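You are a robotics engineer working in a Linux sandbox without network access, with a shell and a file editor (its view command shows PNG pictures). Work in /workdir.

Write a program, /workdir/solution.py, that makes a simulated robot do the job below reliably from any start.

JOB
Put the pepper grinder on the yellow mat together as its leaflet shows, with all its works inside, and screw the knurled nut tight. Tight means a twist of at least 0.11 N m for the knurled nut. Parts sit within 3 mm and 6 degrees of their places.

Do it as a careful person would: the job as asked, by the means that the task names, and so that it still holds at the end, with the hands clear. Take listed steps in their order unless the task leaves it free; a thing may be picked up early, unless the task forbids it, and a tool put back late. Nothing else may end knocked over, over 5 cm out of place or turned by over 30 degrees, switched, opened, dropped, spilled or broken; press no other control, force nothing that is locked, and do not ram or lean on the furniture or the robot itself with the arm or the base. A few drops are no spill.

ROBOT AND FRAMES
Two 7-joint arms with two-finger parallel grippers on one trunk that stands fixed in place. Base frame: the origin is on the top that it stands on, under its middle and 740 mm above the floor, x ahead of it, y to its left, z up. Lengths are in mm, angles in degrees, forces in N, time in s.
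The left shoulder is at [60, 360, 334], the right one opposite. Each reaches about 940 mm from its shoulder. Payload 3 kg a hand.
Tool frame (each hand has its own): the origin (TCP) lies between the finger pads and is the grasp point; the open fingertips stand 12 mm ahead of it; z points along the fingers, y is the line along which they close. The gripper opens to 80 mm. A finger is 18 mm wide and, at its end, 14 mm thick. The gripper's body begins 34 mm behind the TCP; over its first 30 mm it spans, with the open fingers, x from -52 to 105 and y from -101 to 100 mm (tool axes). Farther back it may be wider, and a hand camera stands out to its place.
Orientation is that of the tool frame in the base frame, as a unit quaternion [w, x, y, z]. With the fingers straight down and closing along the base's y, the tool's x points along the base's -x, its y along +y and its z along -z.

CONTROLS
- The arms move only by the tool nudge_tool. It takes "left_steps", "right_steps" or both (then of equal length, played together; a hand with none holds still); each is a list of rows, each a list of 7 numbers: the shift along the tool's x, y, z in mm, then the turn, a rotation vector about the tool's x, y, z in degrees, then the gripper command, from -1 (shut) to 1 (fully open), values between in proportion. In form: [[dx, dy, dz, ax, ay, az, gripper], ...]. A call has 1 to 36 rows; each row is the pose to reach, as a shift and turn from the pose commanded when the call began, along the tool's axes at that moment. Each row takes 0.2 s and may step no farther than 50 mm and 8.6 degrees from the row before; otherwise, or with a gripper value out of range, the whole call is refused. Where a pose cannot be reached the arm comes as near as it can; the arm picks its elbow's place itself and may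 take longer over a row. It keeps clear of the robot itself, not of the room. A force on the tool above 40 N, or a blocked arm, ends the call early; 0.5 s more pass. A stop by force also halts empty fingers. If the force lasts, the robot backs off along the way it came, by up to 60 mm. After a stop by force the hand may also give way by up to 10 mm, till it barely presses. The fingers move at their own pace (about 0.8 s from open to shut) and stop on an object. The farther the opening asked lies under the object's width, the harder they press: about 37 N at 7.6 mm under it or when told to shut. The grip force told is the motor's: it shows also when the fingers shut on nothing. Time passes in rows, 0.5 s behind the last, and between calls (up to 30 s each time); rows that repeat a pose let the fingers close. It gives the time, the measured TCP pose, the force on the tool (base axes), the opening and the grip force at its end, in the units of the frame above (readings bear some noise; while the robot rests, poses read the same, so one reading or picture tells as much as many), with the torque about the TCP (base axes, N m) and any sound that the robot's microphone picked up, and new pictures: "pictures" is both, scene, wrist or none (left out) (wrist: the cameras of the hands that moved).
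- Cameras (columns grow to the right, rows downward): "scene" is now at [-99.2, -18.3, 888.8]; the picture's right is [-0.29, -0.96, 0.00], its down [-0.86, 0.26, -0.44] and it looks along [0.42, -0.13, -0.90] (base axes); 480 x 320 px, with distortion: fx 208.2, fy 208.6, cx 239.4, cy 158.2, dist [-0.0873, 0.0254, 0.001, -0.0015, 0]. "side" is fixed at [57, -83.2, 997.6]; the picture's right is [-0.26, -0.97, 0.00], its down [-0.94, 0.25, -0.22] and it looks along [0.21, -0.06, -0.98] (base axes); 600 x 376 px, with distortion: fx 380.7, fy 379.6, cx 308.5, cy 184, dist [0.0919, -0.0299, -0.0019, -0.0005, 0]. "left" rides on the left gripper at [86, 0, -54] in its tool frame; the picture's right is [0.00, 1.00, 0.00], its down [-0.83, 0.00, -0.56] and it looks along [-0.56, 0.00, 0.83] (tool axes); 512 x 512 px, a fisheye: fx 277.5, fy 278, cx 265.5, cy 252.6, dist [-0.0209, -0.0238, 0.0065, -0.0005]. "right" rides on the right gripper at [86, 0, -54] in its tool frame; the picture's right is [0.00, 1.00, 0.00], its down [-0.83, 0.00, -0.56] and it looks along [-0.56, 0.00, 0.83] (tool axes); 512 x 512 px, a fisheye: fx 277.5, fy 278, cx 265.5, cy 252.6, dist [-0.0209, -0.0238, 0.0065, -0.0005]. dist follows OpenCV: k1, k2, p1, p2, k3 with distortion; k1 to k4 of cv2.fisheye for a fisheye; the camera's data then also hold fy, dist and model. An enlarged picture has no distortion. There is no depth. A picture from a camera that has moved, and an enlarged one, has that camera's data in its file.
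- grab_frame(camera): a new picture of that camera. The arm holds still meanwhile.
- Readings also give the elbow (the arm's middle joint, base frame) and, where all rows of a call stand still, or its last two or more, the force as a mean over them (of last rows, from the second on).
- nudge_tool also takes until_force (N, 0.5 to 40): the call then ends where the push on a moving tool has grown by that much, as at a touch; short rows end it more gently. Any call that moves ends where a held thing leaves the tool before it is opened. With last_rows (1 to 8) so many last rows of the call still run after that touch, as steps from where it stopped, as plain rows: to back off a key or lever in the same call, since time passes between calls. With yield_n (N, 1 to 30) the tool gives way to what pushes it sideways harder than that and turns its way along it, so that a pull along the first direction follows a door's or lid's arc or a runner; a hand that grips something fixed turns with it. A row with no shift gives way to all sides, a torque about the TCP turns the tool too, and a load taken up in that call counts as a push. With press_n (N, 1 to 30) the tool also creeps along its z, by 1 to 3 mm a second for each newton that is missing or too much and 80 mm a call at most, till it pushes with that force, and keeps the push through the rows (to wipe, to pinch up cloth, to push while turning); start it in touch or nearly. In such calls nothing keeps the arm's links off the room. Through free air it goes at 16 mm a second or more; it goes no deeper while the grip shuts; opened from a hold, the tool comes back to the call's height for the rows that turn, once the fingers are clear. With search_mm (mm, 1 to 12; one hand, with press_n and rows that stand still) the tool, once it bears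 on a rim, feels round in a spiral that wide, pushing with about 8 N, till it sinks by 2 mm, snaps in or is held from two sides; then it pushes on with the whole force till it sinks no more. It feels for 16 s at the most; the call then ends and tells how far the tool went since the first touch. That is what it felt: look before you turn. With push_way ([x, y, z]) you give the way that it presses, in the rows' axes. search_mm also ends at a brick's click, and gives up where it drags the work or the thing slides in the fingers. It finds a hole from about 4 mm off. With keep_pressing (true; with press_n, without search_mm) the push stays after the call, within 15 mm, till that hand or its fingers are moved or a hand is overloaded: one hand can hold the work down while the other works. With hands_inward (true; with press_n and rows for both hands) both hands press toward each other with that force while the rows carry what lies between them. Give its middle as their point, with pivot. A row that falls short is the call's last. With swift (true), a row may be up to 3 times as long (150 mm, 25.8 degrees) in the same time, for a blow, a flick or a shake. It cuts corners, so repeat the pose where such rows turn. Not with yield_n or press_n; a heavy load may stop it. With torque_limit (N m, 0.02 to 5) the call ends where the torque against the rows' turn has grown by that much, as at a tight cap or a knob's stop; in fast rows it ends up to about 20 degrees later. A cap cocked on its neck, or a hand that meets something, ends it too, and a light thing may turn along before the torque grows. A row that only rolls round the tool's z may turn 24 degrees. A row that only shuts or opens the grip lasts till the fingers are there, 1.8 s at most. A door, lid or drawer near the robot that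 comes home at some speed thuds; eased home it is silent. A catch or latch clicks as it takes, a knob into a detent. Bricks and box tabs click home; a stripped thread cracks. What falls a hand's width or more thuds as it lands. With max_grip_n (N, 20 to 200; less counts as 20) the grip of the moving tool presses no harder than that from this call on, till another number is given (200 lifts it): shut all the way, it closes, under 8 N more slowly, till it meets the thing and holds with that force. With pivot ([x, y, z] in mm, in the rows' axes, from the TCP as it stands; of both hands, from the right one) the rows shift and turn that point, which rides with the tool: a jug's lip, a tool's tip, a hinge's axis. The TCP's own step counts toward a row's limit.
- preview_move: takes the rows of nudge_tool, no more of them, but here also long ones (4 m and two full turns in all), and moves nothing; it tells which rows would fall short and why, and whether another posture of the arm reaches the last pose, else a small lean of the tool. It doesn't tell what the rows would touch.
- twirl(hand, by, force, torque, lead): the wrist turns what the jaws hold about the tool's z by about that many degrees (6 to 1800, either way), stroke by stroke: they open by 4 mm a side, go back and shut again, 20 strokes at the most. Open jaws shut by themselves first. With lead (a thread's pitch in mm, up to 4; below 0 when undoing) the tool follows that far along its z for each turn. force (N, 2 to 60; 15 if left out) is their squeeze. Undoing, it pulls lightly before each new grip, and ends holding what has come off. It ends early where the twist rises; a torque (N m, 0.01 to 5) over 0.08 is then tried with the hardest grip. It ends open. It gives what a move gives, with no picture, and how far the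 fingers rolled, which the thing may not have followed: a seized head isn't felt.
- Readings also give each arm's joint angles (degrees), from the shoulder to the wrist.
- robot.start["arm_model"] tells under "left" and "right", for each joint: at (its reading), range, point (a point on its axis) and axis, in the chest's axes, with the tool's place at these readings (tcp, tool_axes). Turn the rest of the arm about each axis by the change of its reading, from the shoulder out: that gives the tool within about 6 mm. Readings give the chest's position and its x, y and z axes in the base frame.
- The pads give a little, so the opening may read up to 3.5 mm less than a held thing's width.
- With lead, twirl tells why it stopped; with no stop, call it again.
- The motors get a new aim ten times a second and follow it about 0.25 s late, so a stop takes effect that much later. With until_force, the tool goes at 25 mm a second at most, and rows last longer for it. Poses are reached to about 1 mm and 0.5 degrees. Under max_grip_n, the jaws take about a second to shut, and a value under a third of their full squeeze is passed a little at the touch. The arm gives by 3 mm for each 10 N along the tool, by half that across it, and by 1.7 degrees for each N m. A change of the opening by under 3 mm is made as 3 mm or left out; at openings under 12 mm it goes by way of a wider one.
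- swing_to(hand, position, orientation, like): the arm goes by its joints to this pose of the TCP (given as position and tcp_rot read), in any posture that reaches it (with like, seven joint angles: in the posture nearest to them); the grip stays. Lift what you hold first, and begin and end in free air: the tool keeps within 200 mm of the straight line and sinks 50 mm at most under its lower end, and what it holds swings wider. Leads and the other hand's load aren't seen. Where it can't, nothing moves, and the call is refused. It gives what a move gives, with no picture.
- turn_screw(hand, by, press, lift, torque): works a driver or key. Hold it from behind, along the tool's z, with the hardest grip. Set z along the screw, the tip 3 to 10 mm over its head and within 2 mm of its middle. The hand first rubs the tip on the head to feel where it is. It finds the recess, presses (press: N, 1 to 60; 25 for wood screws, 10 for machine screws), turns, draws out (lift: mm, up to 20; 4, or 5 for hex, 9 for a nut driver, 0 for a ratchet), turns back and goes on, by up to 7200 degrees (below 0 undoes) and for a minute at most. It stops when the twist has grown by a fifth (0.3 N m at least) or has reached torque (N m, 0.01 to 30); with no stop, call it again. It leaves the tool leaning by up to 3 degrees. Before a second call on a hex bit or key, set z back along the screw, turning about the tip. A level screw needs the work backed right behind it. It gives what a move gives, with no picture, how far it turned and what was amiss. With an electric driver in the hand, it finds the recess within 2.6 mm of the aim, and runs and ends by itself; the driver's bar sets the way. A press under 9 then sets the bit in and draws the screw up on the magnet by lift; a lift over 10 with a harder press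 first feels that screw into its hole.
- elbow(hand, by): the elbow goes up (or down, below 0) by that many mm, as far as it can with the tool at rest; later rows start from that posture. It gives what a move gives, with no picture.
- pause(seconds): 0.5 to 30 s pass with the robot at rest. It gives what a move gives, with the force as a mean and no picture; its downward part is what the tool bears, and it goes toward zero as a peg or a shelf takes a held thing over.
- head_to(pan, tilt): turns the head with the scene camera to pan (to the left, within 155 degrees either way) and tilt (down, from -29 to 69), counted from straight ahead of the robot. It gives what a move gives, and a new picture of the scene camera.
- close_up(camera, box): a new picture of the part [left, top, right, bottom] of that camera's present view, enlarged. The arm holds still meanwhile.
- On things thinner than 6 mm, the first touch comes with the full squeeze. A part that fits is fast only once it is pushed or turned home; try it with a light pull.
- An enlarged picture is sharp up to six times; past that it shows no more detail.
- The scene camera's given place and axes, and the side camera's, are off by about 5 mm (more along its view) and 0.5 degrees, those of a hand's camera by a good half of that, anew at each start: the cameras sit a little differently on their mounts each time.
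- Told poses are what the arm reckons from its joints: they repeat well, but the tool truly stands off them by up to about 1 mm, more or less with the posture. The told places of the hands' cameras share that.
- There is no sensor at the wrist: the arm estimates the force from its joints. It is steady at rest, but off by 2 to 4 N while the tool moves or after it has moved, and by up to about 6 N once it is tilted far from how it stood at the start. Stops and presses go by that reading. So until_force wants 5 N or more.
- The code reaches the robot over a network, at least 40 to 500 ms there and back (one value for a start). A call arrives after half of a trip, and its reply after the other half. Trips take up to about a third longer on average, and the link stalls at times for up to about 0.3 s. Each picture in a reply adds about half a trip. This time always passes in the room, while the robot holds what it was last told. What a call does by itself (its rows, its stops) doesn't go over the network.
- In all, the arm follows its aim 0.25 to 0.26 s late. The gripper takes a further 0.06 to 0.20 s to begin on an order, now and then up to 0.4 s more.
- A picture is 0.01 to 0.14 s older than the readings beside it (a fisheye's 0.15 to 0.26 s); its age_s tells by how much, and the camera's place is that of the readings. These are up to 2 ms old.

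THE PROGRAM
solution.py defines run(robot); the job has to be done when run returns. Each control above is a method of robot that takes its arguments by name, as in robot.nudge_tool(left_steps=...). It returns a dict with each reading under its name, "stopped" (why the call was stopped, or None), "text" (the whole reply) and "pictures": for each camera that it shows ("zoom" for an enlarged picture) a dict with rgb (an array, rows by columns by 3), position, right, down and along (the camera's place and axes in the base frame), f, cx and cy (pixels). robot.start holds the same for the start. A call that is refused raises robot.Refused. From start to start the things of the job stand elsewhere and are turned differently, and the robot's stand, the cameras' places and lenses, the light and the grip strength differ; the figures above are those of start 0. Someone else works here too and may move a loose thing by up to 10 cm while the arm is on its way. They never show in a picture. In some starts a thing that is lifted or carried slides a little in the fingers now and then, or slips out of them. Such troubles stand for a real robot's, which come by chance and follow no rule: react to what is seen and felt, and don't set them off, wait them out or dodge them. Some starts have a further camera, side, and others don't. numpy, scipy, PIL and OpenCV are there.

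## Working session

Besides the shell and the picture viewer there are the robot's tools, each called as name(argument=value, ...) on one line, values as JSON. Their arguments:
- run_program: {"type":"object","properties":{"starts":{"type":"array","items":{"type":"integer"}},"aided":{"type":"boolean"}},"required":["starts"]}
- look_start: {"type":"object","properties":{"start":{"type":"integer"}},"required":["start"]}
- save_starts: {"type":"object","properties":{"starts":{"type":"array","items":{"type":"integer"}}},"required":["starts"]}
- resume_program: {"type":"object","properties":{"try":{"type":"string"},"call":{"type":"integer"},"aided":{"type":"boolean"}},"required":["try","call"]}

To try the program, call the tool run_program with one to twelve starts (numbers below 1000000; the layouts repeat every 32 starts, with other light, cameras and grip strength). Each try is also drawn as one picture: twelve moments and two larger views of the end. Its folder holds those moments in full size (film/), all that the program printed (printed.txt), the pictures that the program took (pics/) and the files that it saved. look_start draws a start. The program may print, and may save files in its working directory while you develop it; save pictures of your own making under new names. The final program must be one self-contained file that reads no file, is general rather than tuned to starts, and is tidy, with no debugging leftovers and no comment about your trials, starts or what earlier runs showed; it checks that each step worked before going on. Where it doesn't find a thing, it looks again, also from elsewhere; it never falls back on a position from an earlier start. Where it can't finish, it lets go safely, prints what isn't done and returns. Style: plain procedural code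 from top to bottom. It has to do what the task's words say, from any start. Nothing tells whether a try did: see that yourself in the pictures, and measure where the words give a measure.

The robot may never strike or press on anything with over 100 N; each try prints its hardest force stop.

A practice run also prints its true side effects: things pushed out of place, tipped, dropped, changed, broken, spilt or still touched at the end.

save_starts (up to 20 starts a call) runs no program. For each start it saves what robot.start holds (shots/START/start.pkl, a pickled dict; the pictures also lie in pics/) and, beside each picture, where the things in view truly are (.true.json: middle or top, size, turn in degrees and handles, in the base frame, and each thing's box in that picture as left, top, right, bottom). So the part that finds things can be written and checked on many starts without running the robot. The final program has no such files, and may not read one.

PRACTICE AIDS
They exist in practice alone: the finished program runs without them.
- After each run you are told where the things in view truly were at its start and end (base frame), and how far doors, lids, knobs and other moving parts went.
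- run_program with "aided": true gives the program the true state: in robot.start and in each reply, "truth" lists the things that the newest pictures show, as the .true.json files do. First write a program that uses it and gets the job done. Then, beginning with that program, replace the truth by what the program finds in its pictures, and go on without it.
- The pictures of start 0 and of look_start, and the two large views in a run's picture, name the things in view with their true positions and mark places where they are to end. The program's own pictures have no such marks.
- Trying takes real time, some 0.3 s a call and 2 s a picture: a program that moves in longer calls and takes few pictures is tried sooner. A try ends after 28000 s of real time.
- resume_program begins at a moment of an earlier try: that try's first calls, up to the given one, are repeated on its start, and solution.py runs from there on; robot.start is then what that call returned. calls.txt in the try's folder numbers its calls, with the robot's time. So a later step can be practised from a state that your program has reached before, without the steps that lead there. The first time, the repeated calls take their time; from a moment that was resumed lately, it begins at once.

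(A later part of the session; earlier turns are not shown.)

```bash
cd /workdir && cat src/00_head.py src/10_kin.py src/20_move.py
```

```text
"""Puts the pepper grinder together: spindle, cone, ring, spring, body, guide bush, head, knurled nut.

Lengths are in mm and angles in degrees. A part's pose is [x, y, z of its foot, lean about x, lean about y, yaw].
"""
from itertools import product
from types import SimpleNamespace

import cv2
import numpy as np
from scipy.spatial.transform import Rotation as Rot

UP = np.array([0.0, 0.0, 1.0])

# Outlines and rims are (radius, height) pairs; "square" is half the side of a square hole and its height;
# "rests" are the tilts at which a part can come to rest (ring, spring and bush are the same either way up);
# "colour" is brightness, redness and blueness, as logarithms of their ratios to those of the yellow mat.
SHAPES = {
    "spindle": dict(profile=[(3.0, 126.0), (3.0, 133.0), (2.0, 134.0)], rims=[(2.0, 134.0)], rests=(0, 101), colour=(0.05, -0.13, 0.45)),
    "cone": dict(profile=[(12.9, 0), (12.9, 7.5), (8.3, 17)], rims=[(8.3, 17), (12.7, 0)], square=(3.49, 17),
                 rests=(0, 117, 180), colour=(-0.5, -0.15, 0.6)),
    "ring": dict(profile=[(17.8, 0), (19, 1.2), (19, 17.3), (17.8, 18.5)], rims=[(13.6, 18.5), (17.8, 18.5), (13.6, 0), (17.8, 0)],
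                 rests=(0, 90), colour=(-0.05, -0.1, 0.6)),
    "spring": dict(profile=[(6.7, 0.5), (6.7, 19.2)], rims=[(5.2, 19.6), (5.2, 0)], rests=(0, 90), colour=(-0.5, 0.14, -0.3)),
    "body": dict(profile=[(26, 0), (27, 2), (27, 14), (25, 78), (25, 84.5), (24, 86)], rims=[(13.85, 86), (19.3, 0)],
                 rests=(0, 92, 180), colour=(-0.85, 0.15, 0.5)),
    "bush": dict(profile=[(12.6, 0), (13.6, 1), (13.6, 10.4), (12.6, 11.4)], rims=[(4.82, 11.4), (4.82, 0)],
                 rests=(0, 90), colour=(-0.85, -0.2, 0.75)),
    "head": dict(profile=[(22, 0), (24, 3), (25.9, 12), (26, 19), (24.5, 25), (22.6, 30), (17, 34.3), (12, 36.2)],
                 rims=[(14, 0), (22, 0)], square=(3.49, 36.2), rests=(0, 95, 124, 141, 159, 180), colour=(-0.8, 0.17, 0.5)),
    "nut": dict(profile=[(8.1, 0), (10.5, 4.8), (10.5, 13), (7.7, 15.8), (3, 17.2)], rims=[(10.3, 13.5), (8.0, 0), (3.25, 0)],
                rests=(0, 90, 180), colour=(0.05, -0.2, 0.75)),
}
FOOT_RADIUS, FOOT_HEIGHT, SHAFT_HALF, SHOULDER, TIP = 26.85, 5.0, 3.21, 124.5, 134.0
CORNERS = np.array([[1, 1], [-1, 1], [-1, -1], [1, -1]])

# Width at the grip, height of the fingertips over the part's foot, and height of its foot in the grinder.
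WIDTH = dict(spindle=7, cone=26, ring=38, spring=13.5, body=51, bush=27, head=52, nut=20.5)
FINGERTIPS = dict(spindle=96, cone=2, ring=3, spring=3, body=73, bush=2.5, head=7, nut=3)
# For gripping a lying part by its end faces: their distance, and how far above its axis to grip.
END_FACES = dict(spindle=(5, 22), ring=(18.5, 13), bush=(11.4, 8), head=(36.2, 12), nut=(17.2, 4))
SEAT = dict(cone=5.7, ring=5.5, spring=22.5, body=5.8, bush=86.4, head=91.7, nut=127.8)
LOWEST, GRINDER_GRIP = dict(bush=89.5), 116
MAT, JAW_ROOM, GRIP, FREE_AIR, HOVER, PUSH, LEAD = 0.3, 18, 30, 200, 52, 60, 5
STANDING, UPSIDE_DOWN, LEANS = 20, 150, (0, -12, 12, -25, 24, -38, 34, -48, -55)
IN_SIGHT, PLAIN = 0.22, 0.7
PITCH, STROKE, TIGHT, STIFFNESS = 1.0, 280, 0.14, 2.4
PROBES = [(0, 0, 0), (0, 0, 0), (1.2, 0, 3), (-1.2, 0, -3), (0, 1.2, 6), (0, -1.2, -6)]

# How high the things beside the mat may stand, by their distance from its edge.
NEIGHBOURS = [(52, 12), (66, 14), (80, 20), (95, 26), (110, 33), (130, 33), (155, 33), (180, 33), (210, 70), (210, 95), (210, 116)]

# The hand without its fingers, as boxes in the tool frame: palm, side box, camera, its bracket, wrist, knob, cable.
HAND_BOXES = [[(-19, -102, -55), (19, 102, -34)], [(-24, -102, -100), (24, 102, -50)], [(-52, -16, -82), (-24, 16, -46)],
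              [(68, -16, -78), (94, 16, -47.5)], [(94, -16, -80), (105, 16, -57)], [(24, -8, -95), (70, 8, -62)],
              [(-42, -42, -215), (42, 42, -95)], [(0, -88, -140), (75, 0, -95)], [(-8, 40, -115), (8, 105, -90)]]
CAMERA_PLACE = np.array([86.3, 0, -54.7])
MOUNT_DOUBT = np.array([3, 3, 3, 0.4, 0.4, 0.4])
CAMERA_AXES = np.array([[0, 1, 0], [-0.8267, 0, -0.5627], [-0.5627, 0, 0.8267]])


class GiveUp(Exception):
    """The job can't be finished."""


class Retry(Exception):
    """A step went wrong; it is begun anew after another look round."""


# ---------------------------------------------------------------- kinematics

def unit(vector):
    return vector / np.linalg.norm(vector)


def heading(vector):
    return np.degrees(np.arctan2(vector[1], vector[0]))


def spin(yaw):
    return Rot.from_euler("z", yaw, degrees=True).as_matrix()


def tool_axes(yaw, lean=0):
    """Fingers down with the camera behind them, seen along yaw; a lean tips the fingers ahead and the camera down."""
    return spin(yaw) @ Rot.from_euler("y", -lean, degrees=True).as_matrix() @ np.diag([-1.0, 1.0, -1.0])


def turn_of(angles):
    """Rotation of a part from its two leans and its yaw."""
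    return Rot.from_rotvec([angles[0], angles[1], 0], degrees=True).as_matrix() @ spin(angles[2])


def pose_of(position, rot):
    """A part's pose from the place of its foot and its rotation."""
    lean = unit(np.cross(UP, rot[:, 2]) + [1e-9, 0, 0]) * np.degrees(np.arccos(np.clip(rot[2, 2], -1, 1)))
    return np.array([*position, lean[0], lean[1], heading((turn_of([lean[0], lean[1], 0]).T @ rot)[:, 0])])


def tilt_of(pose):
    return np.hypot(pose[3], pose[4])


def chain(arm, q):
    """Joint points, joint axes, TCP and tool axes (base frame) for each row of joint angles."""
    rot, shift = np.tile(arm.chest_axes, (len(q), 1, 1)), np.tile(arm.chest, (len(q), 1))
    points, axes = [], []
    for i in range(7):
        point, axis = arm.model["point"][i], arm.model["axis"][i]
        points.append(rot @ point + shift)
        axes.append(rot @ axis)
        turn = Rot.from_rotvec(np.outer(q[:, i] - arm.model["at"][i], axis), degrees=True).as_matrix()
        shift = shift + np.einsum("nij,nj->ni", rot, point - turn @ point)
        rot = rot @ turn
    return np.stack(points, 1), np.stack(axes, 1), rot @ arm.model["tcp"] + shift, rot @ arm.model["tool_axes"].T


def joint_limits(arm):
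    """The joints' ranges, but with the wrist never bent backward: from there the arm may find no way out."""
    low, high = arm.model["range"].T
    return np.where(np.arange(7) == 5, 1.0, low), high


def strain(arm, q):
    """How awkward postures are (twisted links, joints near their ends), and the gradient of that."""
    low, high = joint_limits(arm)
    twist = np.array([0, 0, 1 / 60, 0, 1 / 70, 0, 0]) ** 2
    room = np.array([20, 20, 20, 14, 20, 14, 25])
    under, over = np.maximum(0, low + room - q) / 10, np.maximum(0, q - high + room) / 10
    return (twist * q ** 2 + under ** 2 + over ** 2).sum(1), 2 * twist * q + (over - under) / 5


def solve_joints(arm, q, position, rot, rounds, ease=60):
    """Brings each row of joint angles to its pose, easing its strain on the way; tells which rows got there."""
    low, high = joint_limits(arm)
    for k in range(rounds):
        points, axes, tcp, tool = chain(arm, q)
        miss = np.hstack([(position - tcp) / 300, Rot.from_matrix(rot @ tool.transpose(0, 2, 1)).as_rotvec()])
        jac = np.concatenate([np.cross(axes, tcp[:, None] - points) / 300, axes], 2).transpose(0, 2, 1)
        drift = np.radians(np.clip(-ease * strain(arm, q)[1], -6, 6)) * (k < rounds - 8)
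        want = miss - np.einsum("nij,nj->ni", jac, drift)
        gram = jac @ jac.transpose(0, 2, 1) + 1e-3 * np.eye(6)
        step = np.degrees(drift + np.einsum("nji,nj->ni", jac, np.linalg.solve(gram, want[..., None])[..., 0]))
        q = np.clip(q + step / np.maximum(1, np.abs(step).max(1, keepdims=True) / 20), low + 2, high - 2)
    return q, np.abs(miss).max(1) < 0.004


def follow(arm, paths, rots):
    """Postures along tool paths (n, points, 3) with their orientations (n, points, 3, 3).

    Returns, for every way found, the path's index, its postures and their worst strain.
    """
    facing = heading((paths[:, -1] - arm.shoulder).T) * arm.model["axis"][0][2]
    seeds = [(swing, wrist, roll) for swing, wrist in ((0, 0), (15, 100), (-15, -100)) for roll in (-130, 40)]
    index = np.repeat(np.arange(len(paths)), len(seeds))
    q = np.array([[ahead - swing, 20, swing, 135, wrist, 20, roll] for ahead in facing for swing, wrist, roll in seeds], float)
    q, reached = solve_joints(arm, q, paths[index, -1], rots[index, -1], 45)
    index, track = index[reached], q[reached][:, None]
    for k in range(paths.shape[1] - 2, -1, -1):
        if len(index) == 0:
            break
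        q, reached = solve_joints(arm, track[:, 0], paths[index, k], rots[index, k], 12, 20)
        reached &= np.abs(q - track[:, 0]).max(1) < 35
        index, track = index[reached], np.concatenate([q[:, None], track], 1)[reached]
    return index, track, strain(arm, track.reshape(-1, 7))[0].reshape(track.shape[:2]).max(1, initial=0)


# ---------------------------------------------------------------- keeping clear of the room

def size_of(name):
    """Largest radius and height of a part."""
    profile = np.array(SHAPES[name]["profile"])
    return (FOOT_RADIUS if name == "spindle" else profile[:, 0].max()), profile[-1, 1]


def circle(radius, height, count):
    angle = np.arange(count) * 2 * np.pi / count
    return np.column_stack([radius * np.cos(angle), radius * np.sin(angle), np.full(count, height)])


def column(radius, low, high):
    """Points on an upright cylinder."""
    heights = np.linspace(low, high, int((high - low) / 12) + 2)
    return np.vstack([circle(radius, height, max(6, int(radius * 0.7))) for height in heights])


def surface(name, pose):
    """Points on a part."""
    if name == "spindle":
        points = np.vstack([column(FOOT_RADIUS, 0, FOOT_HEIGHT), column(4.5, 0, SHOULDER), column(3, SHOULDER, TIP)])
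    else:
        points = column(size_of(name)[0], 0, size_of(name)[1])
    return points @ turn_of(pose[3:]).T + pose[:3]


def obstacles(job, without=()):
    """Points on the things that stand about, save the parts named. Other people's things lie beside the mat."""
    inward = -np.sign(job.mat[:, 1].mean())
    edge, rows = (job.mat[:, 1] * inward).max(), np.arange(job.mat[:, 0].min() + 15, job.mat[:, 0].max() - 30, 14)
    others = np.array([[x, (edge + off) * inward, height] for off, height in NEIGHBOURS for x in rows])
    for pose in job.places.values():
        others = others[np.linalg.norm(others[:, :2] - pose[:2], axis=1) > 45]
    return np.vstack([others] + [surface(name, pose) for name, pose in job.places.items() if name not in without])


def hand_boxes(opening):
    fingers = [[(-9, opening / 2, -7), (9, opening / 2 + 15, 12)], [(-12, opening / 2 + 4, -36), (12, opening / 2 + 29, -7)]]
    mirrored = [[(a[0], -b[1], a[2]), (b[0], -a[1], b[2])] for a, b in fingers]
    return np.array(fingers + mirrored + HAND_BOXES, float)


def box_corners(boxes):
    return boxes[:, [[a, b, c] for a in (0, 1) for b in (0, 1) for c in (0, 1)], np.arange(3)]


def gap_to_points(path, rots, boxes, points):
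    """Least distance of boxes in the tool frame from some points, while the tool goes along a path."""
    local = ((points - np.reshape(path, (-1, 1, 3))) @ rots).reshape(-1, 3)
    local = local[((local > boxes[:, 0].min(0) - 25) & (local < boxes[:, 1].max(0) + 25)).all(1)]
    beyond = np.maximum(boxes[:, 0, None] - local, local - boxes[:, 1, None])
    return (np.linalg.norm(np.maximum(beyond, 0), axis=2) + np.minimum(beyond.max(2), 0)).min(initial=25)


def gap_to_leaflet(job, points):
    """Distance of points from the leaflet, a sheet that leans back from its foot behind the mat."""
    ahead = (np.polyval(job.leaflet, points[..., 1]) + 0.5 * points[..., 2] - points[..., 0]) * 0.89
    return np.maximum(ahead, points[..., 2] - 270)


def hand_gap(job, way, boxes, points):
    """Least gap that a hand and its load keep from the things about, the leaflet and (counted more lightly) the table.

    The fingers may graze the leaflet.
    """
    corners = np.einsum("kij,bcj->kbci", way.rots, box_corners(boxes)) + way.path[:, None, None]
    gap = min(gap_to_leaflet(job, corners[:, :4]).min() + 8, gap_to_leaflet(job, corners[:, 4:]).min(),
              2.5 * corners[:, 4:4 + len(HAND_BOXES), :, 2].min())
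    return min(gap, gap_to_points(way.path, way.rots, boxes, points)) if gap > 0 else gap


def forearm(arm, postures):
    """Points in the middle of the wrist and the forearm."""
    joints, _, tcp, tool = chain(arm, postures)
    return np.stack([tcp - 180 * tool[:, :, 2], joints[:, 5], (2 * joints[:, 5] + joints[:, 3]) / 3], 1).reshape(-1, 3)


def forearm_gap(job, way, points):
    nearest = np.linalg.norm(way.forearm[:, None] - points, axis=2).min()
    return min(gap_to_leaflet(job, way.forearm).min(), way.forearm[:, 2].min() - 10, nearest) - 65


def is_in_way(job, way, name, pose, margin):
    points = surface(name, pose)
    return min(gap_to_points(way.path, way.rots, way.boxes, points), np.linalg.norm(way.forearm[:, None] - points, axis=2).min() - 65) < margin


def way_down(arm, stops, rot, top, cost=0.0):
    """A way of the tool from free air, at the height top, through some stops; its first stop has the index LEAD.

    Where the wrist is too near the arm's own base to come straight down, it comes in on an arc about the shoulder.
    """
    first, shares = stops[0] - arm.shoulder, np.linspace(1, 0, LEAD, endpoint=False)
    if np.hypot(*(first - 207 * rot[:, 2])[:2]) > 320:
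        lead, turns = stops[0] + np.outer(shares, max(0, top - stops[0][2]) * UP), np.tile(np.eye(3), (LEAD, 1, 1))
    else:
        low, high = np.arcsin(np.clip([first[2], top + 20 - arm.shoulder[2]] / np.linalg.norm(first), -1, 1))
        turns = Rot.from_rotvec(np.outer(shares * max(0, high - low), unit(np.cross(first, UP)))).as_matrix()
        lead = arm.shoulder + turns @ first
    return SimpleNamespace(path=np.vstack([lead, stops]), rots=np.concatenate([turns @ rot, [rot] * len(stops)]), cost=cost)


def best_first(ways):
    return sorted(ways, key=lambda way: way.cost)


def rank(job, arm, ways, boxes, points):
    """The ways that the arm can go without touching anything, the best first."""
    robot = [column(85, 0, 80) + arm.shoulder * [1, 1, 0], column(66, 90, 300) + arm.shoulder * [1, 1, 0], column(45, 0, 300)]
    for way in ways:
        way.gap = hand_gap(job, way, boxes, np.vstack([points, *robot]))
    ways = [way for way in ways if way.gap > 3]
    if not ways:
        return []
    index, tracks, strains = follow(arm, np.array([way.path for way in ways]), np.array([way.rots for way in ways]))
    ranked = []
    for k in np.unique(index):
        way, easiest = ways[k], np.where(index == k, strains, np.inf).argmin()
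        way.posture, way.forearm, way.boxes = tracks[easiest, 0], forearm(arm, tracks[easiest]), boxes
        way.gap = min(way.gap, forearm_gap(job, way, points))
        way.cost += strains[easiest] + (max(0, 22 - way.gap) / 7) ** 2
        if way.gap > 3:
            ranked.append(way)
    return best_first(ranked)


# ---------------------------------------------------------------- moving the arms

def take_readings(job, reply):
    for arm in job.arms.values():
        if arm.name + "_position" in reply:
            arm.position = np.array(reply[arm.name + "_position"], float)
            arm.measured_rot = Rot.from_quat(np.roll(reply[arm.name + "_tcp_rot"], -1)).as_matrix()
            arm.joints = np.array(reply[arm.name + "_joint angles"], float)
            arm.force = np.array(reply[arm.name + "_ft_force"], float)
            arm.torque = np.array(reply[arm.name + "_wrist_torque"], float)
            arm.opening = reply[arm.name + "_opening"]
    return reply


def make_job(robot):
    """The state that the steps share. An arm's aim and rot are its commanded pose."""
    start = robot.start
    job = SimpleNamespace(robot=robot, arms={}, places={}, done=["spindle"], mat=None, leaflet=[np.inf], looks=0, spindle_yaw=0.0)
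    for name in ("right", "left"):
        model = {key: np.array(value, float) for key, value in start["arm_model"][name].items()}
        chest, chest_axes = np.array(start["chest position"], float), np.array(start["chest axes"], float).T
        job.arms[name] = SimpleNamespace(name=name, model=model, chest=chest, chest_axes=chest_axes, jaws=80.0, load=None,
                                         shoulder=chest + chest_axes @ model["point"][0], lens=start["pictures"][name],
                                         mount=np.zeros(6), mount_doubt=MOUNT_DOUBT, way=None)
    take_readings(job, start)
    for arm in job.arms.values():
        arm.aim, arm.rot = arm.position, arm.measured_rot
    return job


def row_to(arm, position, rot):
    turn = Rot.from_matrix(arm.rot.T @ rot).as_rotvec(degrees=True)
    return [*map(float, (position - arm.aim) @ arm.rot), *map(float, turn), float(arm.jaws / 40 - 1)]


def mind_load(arm, reply):
    if arm.load is not None and (arm.opening < arm.load.width - 4 or "left the tool" in str(reply["stopped"])):
        name, arm.load = arm.load.name, None
        raise Retry(f"the {name} slipped out of the fingers")


def play(job, arm, rows, position, rot, **options):
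    """Plays rows that end at this pose. Tells whether the tool got there, give or take the arm's yield."""
    begin = arm.aim
    reply = take_readings(job, job.robot.nudge_tool(**{arm.name + "_steps": rows}, **options))
    near = np.linalg.norm(arm.position - position) < 5 + 0.4 * np.linalg.norm(arm.force)
    arrived = near and not reply["stopped"] and Rot.from_matrix(rot.T @ arm.measured_rot).magnitude() < 0.05
    if arrived:
        arm.aim, arm.rot = position, rot
    else:
        line = position - begin
        arm.aim = begin + line * np.dot(arm.position - begin, line) / max(np.dot(line, line), 1e-6)
        if np.linalg.norm(arm.aim - arm.position) > 3 or Rot.from_matrix(arm.rot.T @ arm.measured_rot).magnitude() > 0.015:
            arm.aim, arm.rot = arm.position, arm.measured_rot
    mind_load(arm, reply)
    return arrived


def travel(job, arm, path, rots, step=30, **options):
    """Moves the tool through some poses along straight lines. Tells whether it got there."""
    rows = [np.array(row_to(arm, arm.aim, arm.rot))]
    for position, rot in zip(path, rots):
        row = np.array(row_to(arm, position, rot))
        count = max(np.linalg.norm((row - rows[-1])[:3]) / step, np.linalg.norm((row - rows[-1])[3:6]) / 7)
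        rows += list(np.linspace(rows[-1], row, 1 + int(np.clip(np.ceil(count), 1, 36 // len(path))))[1:])
    return play(job, arm, np.array(rows[1:]).tolist(), np.array(path[-1], float), rots[-1], **options)


def slide(job, arm, position, rot=None, **options):
    return travel(job, arm, [np.array(position, float)], [arm.rot if rot is None else rot], **options)


def wind(job, arm, centre, by, sink=0.0, step=8):
    """Turns the hand clockwise about the upright line through centre, and sinks it on the way."""
    rows = []
    for share in np.linspace(0, 1, int(np.ceil(abs(by) / step)) + 1)[1:]:
        position = centre + spin(-by * share) @ (arm.aim - centre) - sink * share * UP
        rows.append(row_to(arm, position, arm.rot))
        rows[-1][3:6] = map(float, -by * share * arm.rot[2])
    return play(job, arm, rows, position, spin(-by) @ arm.rot)


def set_jaws(job, arm, opening, **options):
    arm.jaws = float(np.clip(opening, 0, 80))
    play(job, arm, [row_to(arm, arm.aim, arm.rot)] * 2, arm.aim, arm.rot, **options)


def in_reach(job, arm, way):
    """Asks the robot whether the tool can follow a way from where it stands."""
    rows = [row_to(arm, position, rot) for position, rot in zip(way.path[1:], way.rots[1:])]
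    return "fall short" not in job.robot.preview_move(**{arm.name + "_steps": rows})["text"]


def swing_once(job, arm, position, rot, posture):
    orientation = np.roll(Rot.from_matrix(rot).as_quat(), 1)
    try:
        reply = job.robot.swing_to(hand=arm.name, position=[*map(float, position)], orientation=[*map(float, orientation)],
                                   like=[*map(float, posture)])
    except job.robot.Refused:
        return False
    take_readings(job, reply)
    arrived = np.linalg.norm(arm.position - position) < 5 and Rot.from_matrix(rot.T @ arm.measured_rot).magnitude() < 0.04
    arm.aim, arm.rot = (np.array(position, float), rot) if arrived else (arm.position, arm.measured_rot)
    mind_load(arm, reply)
    return arrived


def swing(job, arm, position, rot, posture):
    """Goes by the joints to a pose in free air, in stages if the robot finds no way in one. Tells whether it got there."""
    for _ in range(5):
        if swing_once(job, arm, position, rot, posture):
            return True
        stages = arm.joints + np.outer([0.5, 0.25, 0.12], posture - arm.joints)
        _, _, places, rots = chain(arm, stages)
        free = (places[:, 2] > min(arm.position[2], position[2]) - 15) & (gap_to_leaflet(job, places) > 60)
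        worth = np.abs(stages - arm.joints).max(1) > 10
        if not any(swing_once(job, arm, places[k], rots[k], stages[k]) for k in np.flatnonzero(free & worth)):
            break
    return False


def enter(job, arm, ways):
    """Goes to the first stop of the best way that the robot itself finds in reach. Tells whether there was one."""
    for way in ways[:12]:
        leave(job, arm)
        if swing(job, arm, way.path[0], way.rots[0], way.posture) and in_reach(job, arm, way):
            arm.way = way
            if travel(job, arm, way.path[1:LEAD + 1], way.rots[1:LEAD + 1], until_force=12):
                return True
            if np.linalg.norm(arm.force) > 9:
                raise Retry("the hand met something on its way down")
    leave(job, arm)
    return False


def leave(job, arm):
    """Goes straight up to the first stop of the way that the arm is on, and from there back into free air."""
    way = arm.way
    if way is not None:
        if arm.aim[2] < way.path[LEAD, 2] - 1:
            slide(job, arm, [*arm.aim[:2], way.path[LEAD, 2]], step=15)
        here = np.abs(way.path[:LEAD + 1, 2] - arm.aim[2])[::-1].argmin()
        back = slice(max(LEAD - here - 1, 0), None, -1)
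        travel(job, arm, way.path[back], way.rots[back] @ way.rots[LEAD - here].T @ arm.rot)
        arm.way = None


def go_to(job, arm, poses):
    """Goes to the easiest of these poses in free air. Tells whether one was in reach."""
    leave(job, arm)
    index, tracks, strains = follow(arm, np.array([[place] for place, _ in poses], float), np.array([[rot] for _, rot in poses]))
    return any(swing(job, arm, *poses[index[k]], tracks[k, 0]) for k in np.argsort(strains)[:6])
```

```bash
cd /workdir && cat src/30_fit.py src/40_find.py
```

```text
# ---------------------------------------------------------------- fitting a part to pictures

def mounted(view, mount):
    """Place and axes of a hand camera, corrected by how it sits on its mount."""
    if not mount.any():
        return view.position, view.axes
    return view.position + mount[:3] @ view.axes, Rot.from_rotvec(mount[3:], degrees=True).as_matrix() @ view.axes


def project(view, mount, points):
    position, axes = mounted(view, mount)
    seen = (points - position) @ axes.T
    return seen[..., :2] / seen[..., 2:] * view.f + view.centre


def segment(start, end, count):
    share = (np.arange(count)[:, None] + 1) / (count + 1)
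    return start + share * (np.array(end) - start), np.tile(np.array(end) - start, (count, 1))


def silhouette(profile, to_pixels):
    """Points and directions along the outline of a round part, leaving out hollow flanks."""
    cloud = np.vstack([circle(radius, height, 72) for radius, height in profile])
    pixels = to_pixels(cloud)
    order = cv2.convexHull(pixels.astype(np.float32), returnPoints=False)[:, 0]
    order = np.append(order, order[0])
    length = np.append(0, np.cumsum(np.linalg.norm(np.diff(pixels[order], axis=0), axis=1)))
    at = np.linspace(0, length[-1], 90, endpoint=False)
    k = np.searchsorted(length, at, side="right") - 1
    along = cloud[order[k + 1]] - cloud[order[k]]
    points = cloud[order[k]] + along * ((at - length[k]) / (length[k + 1] - length[k]))[:, None]
    solid = np.abs(along[:, 2]) < 25
    return points[solid], along[solid], pixels[order]


def shaft_edges(eye, to_pixels, keyed):
    """Pieces of edge on the spindle below its tip: the foot, and the shaft as a square bar or, of unknown yaw, as a round one."""
    pieces = [silhouette([(FOOT_RADIUS, 0.3), (FOOT_RADIUS, FOOT_HEIGHT)], to_pixels)[:2]]
    for k in range(4 if keyed else 0):
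        corner, neighbour = CORNERS[k] * SHAFT_HALF, CORNERS[k - 1] * SHAFT_HALF
        pieces.append(segment([*corner, SHOULDER], [*neighbour, SHOULDER], 10))
        if (CORNERS[k] * eye[:2] > SHAFT_HALF).any():
            pieces.append(segment([*corner, SHOULDER], [*corner, SHOULDER - 24], 16))
    for side in () if keyed else (-3.8, 3.8):
        flank = side * unit(np.cross(UP, eye))
        pieces.append(segment(flank + SHOULDER * UP, flank + 40 * UP, 24))
    return pieces


def edges(name, pose, view, mount, keyed=True):
    """Points (in the part's frame) on the edges that a view shows of a part, and their normals in the picture.

    Unless keyed, the edges that depend on the part's yaw are left out.
    """
    shape, rot = SHAPES[name], turn_of(pose[3:])
    to_pixels = lambda points: project(view, mount, points @ rot.T + pose[:3])
    eye = (mounted(view, mount)[0] - pose[:3]) @ rot
    faces_eye = lambda height: unit(eye - height * UP)[2] * (1 if height else -1) > 0.15
    points, along, hull = silhouette(shape["profile"], to_pixels)
    pieces = [(points, along)]
    for rim in (circle(radius, height, 40) for radius, height in shape["rims"] if faces_eye(height)):
        pieces.append((rim, np.cross(UP, rim)))
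    if keyed and "square" in shape and tilt_of(pose) < 60:
        half, height = shape["square"]
        pieces += [segment([*CORNERS[k] * half, height], [*CORNERS[k - 1] * half, height], 10) for k in range(4)]
    if name == "spindle":
        pieces = pieces if keyed else [(points[::5], along[::5])]
        for points, along in shaft_edges(eye, to_pixels, keyed and tilt_of(pose) < 60):
            free = [cv2.pointPolygonTest(hull.astype(np.float32), tuple(p), True) < -2 for p in to_pixels(points)]
            pieces.append((points[free], along[free]))
    points, along = (np.vstack(column) for column in zip(*pieces))
    pixels = to_pixels(points)
    step = to_pixels(points + along * 0.01) - pixels
    normals = step[:, ::-1] * [1, -1] / np.linalg.norm(step, axis=1, keepdims=True)
    inside = ((pixels > 6) & (pixels < np.array(view.rgb.shape[1::-1]) - 7)).all(1)
    return points[inside], normals[inside]


def make_view(picture):
    rgb = picture["rgb"].astype(np.float32)
    smooth = cv2.GaussianBlur(np.sqrt(rgb + 12), (0, 0), 1.1)
    slopes = [cv2.Sobel(smooth, cv2.CV_32F, *order, ksize=3) / 8 for order in ((1, 0), (0, 1))]
    grain = np.median(np.sqrt((slopes[0] ** 2 + slopes[1] ** 2).sum(2)))
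    return SimpleNamespace(rgb=rgb, slopes=[slope / grain for slope in slopes], f=picture["f"],
                           position=np.array(picture["position"]), centre=np.array([picture["cx"], picture["cy"]]),
                           axes=np.array([picture["right"], picture["down"], picture["along"]]))


def contrast(view, pixels, normals):
    """Slope of the colours across and along edges at these pixels, in units of the picture's grain."""
    u, v = (np.ascontiguousarray(pixels[..., k], np.float32) for k in (0, 1))
    du, dv = (cv2.remap(slope, u, v, cv2.INTER_LINEAR) for slope in view.slopes)
    nu, nv = normals[:, None, None, 0], normals[:, None, None, 1]
    return np.linalg.norm(du * nu + dv * nv, axis=2), np.linalg.norm(du * nv - dv * nu, axis=2)


def find_edges(view, pixels, normals, reach):
    """How far along each normal the clearest near edge lies, and how sure that is (0 to 1)."""
    offsets = np.arange(-reach - 1, reach + 1.01, 0.5)
    across, along = contrast(view, pixels[:, None] + offsets[:, None] * normals[:, None], normals)
    middle = across[:, 1:-1]
    sure = np.clip((middle - 1.5 * along[:, 1:-1] - 1) / 4, 0, None)
    merit = ((middle > across[:, :-2]) & (middle >= across[:, 2:])) * np.sqrt(np.minimum(sure, 4))
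    best = (merit * np.exp(-(offsets[1:-1] / reach) ** 2 * 1.5)).argmax(1)
    rows = np.arange(len(pixels))
    before, peak, after = (across[rows, best + k] for k in range(3))
    between = np.clip((after - before) / (2 * (2 * peak - before - after) + 1e-6), -1, 1)
    return offsets[best + 1] + between / 2, np.minimum(merit[rows, best], 1) ** 2


def best_shift(view, pixels, normals, reach):
    """The shift of a whole outline, in pixels, that lays it best on the picture's edges."""
    steps = np.arange(-reach, reach + 1, 2.0)
    shifts = np.stack(np.meshgrid(steps, steps), -1).reshape(-1, 2)
    across, along = contrast(view, pixels[:, None] + shifts, normals)
    score = np.clip((across - 1.5 * along - 1) / 6, 0, 1).mean(0).reshape(len(steps), -1)
    return shifts[cv2.GaussianBlur(score.astype(np.float32), (0, 0), 1.0).argmax()]


def fit(name, views, pose, doubt, mount, mount_doubt=0.0, keyed=True, slack=0.1):
    """Fits a part's pose (x, y, z of its foot, two leans, yaw) to the edges in some views.

    The doubts are standard deviations of the guesses. Returns the pose, the mount, the share of the part's edges
    that was found in each view, and the pose's remaining doubt.
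    """
    guess, rot = np.concatenate([pose[:3], np.zeros(3), mount, np.zeros(2 * len(views))]), turn_of(pose[3:])
    top = pose[:3] + rot[:, 2] * size_of(name)[1]
    scales = [view.f / max((top - view.position) @ view.axes[2], np.linalg.norm(top - view.position) / 2) for view in views]
    spread = np.concatenate([doubt, np.ones(6) * mount_doubt, np.repeat(scales, 2) * slack]) + 1e-6
    state = guess.copy()

    def pixels_of(state, k, points):
        return project(views[k], state[6:12], points @ (turn_of(state[3:6]) @ rot).T + state[:3]) + state[12 + 2 * k:14 + 2 * k]

    for round_, reach in enumerate((10, 10, 7, 5, 4, 3, 3, 3)):
        normal_matrix, pull, found = np.diag(spread ** -2.0), (guess - state) / spread ** 2, []
        for k, view in enumerate(views):
            points, normals = edges(name, pose_of(state[:3], turn_of(state[3:6]) @ rot), view, state[6:12], keyed)
            if len(points) < 10:
                found.append(0.0)
                continue
            pixels = pixels_of(state, k, points)
            shift = np.zeros(2)
            if round_ == 0:
                shift = best_shift(view, pixels, normals, min(80, int(2.5 * scales[k] * np.hypot(spread[:2].max(), spread[6]))))
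            miss, sure = find_edges(view, pixels + shift, normals, reach)
            weight = sure / (1 + (miss / (0.35 * reach)) ** 2) / (2.0 * (1 + reach / 3)) ** 2
            slope = np.zeros((len(points), len(state)))
            for i in [*range(12), 12 + 2 * k, 13 + 2 * k]:
                slope[:, i] = ((pixels_of(state + 0.01 * np.eye(len(state))[i], k, points) - pixels) * normals).sum(1) / 0.01
            normal_matrix += slope.T @ (slope * weight[:, None])
            pull += slope.T @ (weight * (miss + normals @ shift))
            found.append(float(np.mean(sure * (np.abs(miss) < 2))))
        state = state + np.linalg.solve(normal_matrix, pull)
    return SimpleNamespace(pose=pose_of(state[:3], turn_of(state[3:6]) @ rot), mount=state[6:12], found=np.array(found),
                           shifts=state[12:].reshape(-1, 2))


def best_of(fits, lead):
    """The fit that finds most edges; the first one, being the likeliest, has a lead over the others."""
    return max(fits, key=lambda seen: seen.found.mean() + lead * (seen is fits[0]))


def best_fit(name, views, poses, *doubts, **options):
    return best_of([fit(name, views, pose, *doubts, **options) for pose in poses], 0.04)


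def fit_any_yaw(name, views, pose, *doubts, **options):
    """Fits a part whose square hole or shaft may be turned any way."""
    keyed = (name == "spindle" or "square" in SHAPES[name]) and tilt_of(pose) < STANDING
    return best_fit(name, views, [pose + [0, 0, 0, 0, 0, turn] for turn in range(0, 90 if keyed else 1, 15)], *doubts, **options)


def camera_of(arm):
    """Where a hand's camera is told to be."""
    return SimpleNamespace(position=arm.position + arm.rot @ CAMERA_PLACE, axes=CAMERA_AXES @ arm.rot.T)


def fisheye_pixels(lens, position, axes, points):
    seen = (points - position) @ axes.T
    off = np.maximum(np.hypot(seen[..., 0], seen[..., 1]), 1e-9)
    angle = np.arctan2(off, seen[..., 2])
    bent = angle * (1 + sum(k * angle ** (2 * i + 2) for i, k in enumerate(lens["dist"])))
    return seen[..., :2] * (bent / off)[..., None] * [lens["f"], lens["fy"]] + [lens["cx"], lens["cy"]]


def close_look(job, arm, points):
    """An enlarged picture that shows these points."""
    pixels = fisheye_pixels(arm.lens, *mounted(camera_of(arm), arm.mount), points)
    half = np.clip(np.ptp(pixels, axis=0).max() / 2 + 12, 43, 200)
    middle = np.clip((pixels.min(0) + pixels.max(0)) / 2, half, 511 - half)
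    box = [int(round(edge)) for edge in (*(middle - half), *(middle + half))]
    return make_view(job.robot.close_up(camera=arm.name, box=box)["pictures"]["zoom"])


# ---------------------------------------------------------------- finding the mat

def picture_pixels(picture, points):
    """Where points appear in a whole picture of any camera."""
    position, axes = np.array(picture["position"]), np.array([picture["right"], picture["down"], picture["along"]])
    if picture["model"] == "fisheye":
        return fisheye_pixels(picture, position, axes, points)
    seen = (points - position) @ axes.T
    lens = np.array([[picture["f"], 0, picture["cx"]], [0, picture["fy"], picture["cy"]], [0, 0, 1]])
    pixels = cv2.projectPoints(seen.reshape(-1, 3), np.zeros(3), np.zeros(3), lens, np.array(picture["dist"]))[0]
    return np.where(np.hypot(seen[..., :1], seen[..., 1:2]) < 1.7 * seen[..., 2:], pixels.reshape(*points.shape[:-1], 2), -9)


def mat_outline(pictures):
    """The corners of the largest yellow patch on the table, or None."""
    ground = np.stack(np.meshgrid(np.arange(0, 760, 4.0), np.arange(-860, 860, 4.0), [0.0]), -1)[:, :, 0]
    yellow = np.zeros(ground.shape[:2], np.uint8)
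    for picture in pictures:
        plan = cv2.remap(picture["rgb"], picture_pixels(picture, ground).astype(np.float32), None, cv2.INTER_LINEAR)
        yellow |= cv2.inRange(cv2.cvtColor(cv2.blur(plan, (3, 3)), cv2.COLOR_RGB2HSV), (12, 120, 35), (36, 255, 255))
    count, labels, stats, _ = cv2.connectedComponentsWithStats(cv2.morphologyEx(yellow, cv2.MORPH_OPEN, np.ones((5, 5))))
    if count < 2 or stats[1:, cv2.CC_STAT_AREA].max() < 1500:
        return None
    patch = ground[labels == 1 + stats[1:, cv2.CC_STAT_AREA].argmax(), :2]
    return cv2.boxPoints(cv2.minAreaRect(patch.astype(np.float32)))


def find_mat(job):
    job.mat = mat_outline([job.robot.start["pictures"]["scene"]])
    for pan in (-40, 0, 40, -70, 70):
        if job.mat is None:
            job.mat = mat_outline([job.robot.head_to(pan=pan, tilt=60)["pictures"]["scene"]])
    if job.mat is None:
        raise GiveUp("there is no yellow mat to be seen")


def choose_arm(job):
    """Parks the arm that is farther from the mat and returns the other."""
    arm, idle = sorted(job.arms.values(), key=lambda arm: abs(arm.shoulder[1] - job.mat[:, 1].mean()))
    slide(job, idle, [*idle.aim[:2], 420], until_force=15)
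    go_to(job, idle, [([350, idle.shoulder[1], 420], tool_axes(0))])
    slide(job, arm, [*arm.aim[:2], 380], until_force=15)
    return arm


def go_above(job, arm, yaw):
    """Brings the open hand high above the mat, with its camera looking along yaw. Tells whether it got there."""
    leave(job, arm)
    set_jaws(job, arm, 80)
    rot = tool_axes(yaw)
    return any(go_to(job, arm, [(np.append(job.mat.mean(0), height) + 65 * rot[:, 0], rot)]) for height in (400, 440, 480))


def measure_mat(job, arm):
    """Sees the mat's outline from close by; the leaflet stands just behind it."""
    if go_above(job, arm, 90):
        outline = mat_outline([job.robot.grab_frame(camera=arm.name)["pictures"][arm.name]])
        job.mat = job.mat if outline is None else outline
    job.leaflet = [job.mat[:, 0].max() + 15]


def views_round(job, arm, points, past, heights):
    """Enlarged pictures of some points from up to three sides, with the hand so far past them and at one of these heights."""
    arm.jaws, middle, views = 80, points.mean(0) * [1, 1, 0], []
    for yaw in (-60, 40, 140):
        ways = []
        for turn, height in product((0, -20, 20, -40, 40), heights):
            rot = tool_axes(yaw + turn)
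            ways.append(way_down(arm, [middle + height * UP - past * rot[:, 0]], rot, FREE_AIR + 30, abs(turn) / 20 + height / 30))
        if enter(job, arm, rank(job, arm, ways, hand_boxes(80), obstacles(job))):
            views.append(close_look(job, arm, points))
    return views


def calibrate(job, arm):
    """Measures the spindle from three sides, and with it how the hand's camera sits on its mount."""
    spindle = job.places["spindle"]
    views = views_round(job, arm, np.vstack([circle(36, 0, 8), circle(16, TIP, 8)]) + spindle[:3], 62, [185])
    if len(views) < 2:
        raise GiveUp("the spindle is out of reach")
    seen = fit_any_yaw("spindle", views, spindle, [2, 2, 0.01, 0.01, 0.01, 5], arm.mount, MOUNT_DOUBT)
    seen = fit("spindle", views, seen.pose, [1, 1, 0.01, 0.01, 0.01, 3], seen.mount, np.array([1, 1, 1, 0.3, 0.3, 0.3]))
    if seen.found.min() < 0.5:
        raise Retry("the spindle is not where it was")
    arm.mount, arm.mount_doubt = seen.mount, np.zeros(6)
    move_grinder(job, seen.pose)
    print('DBG mount', arm.mount)
```

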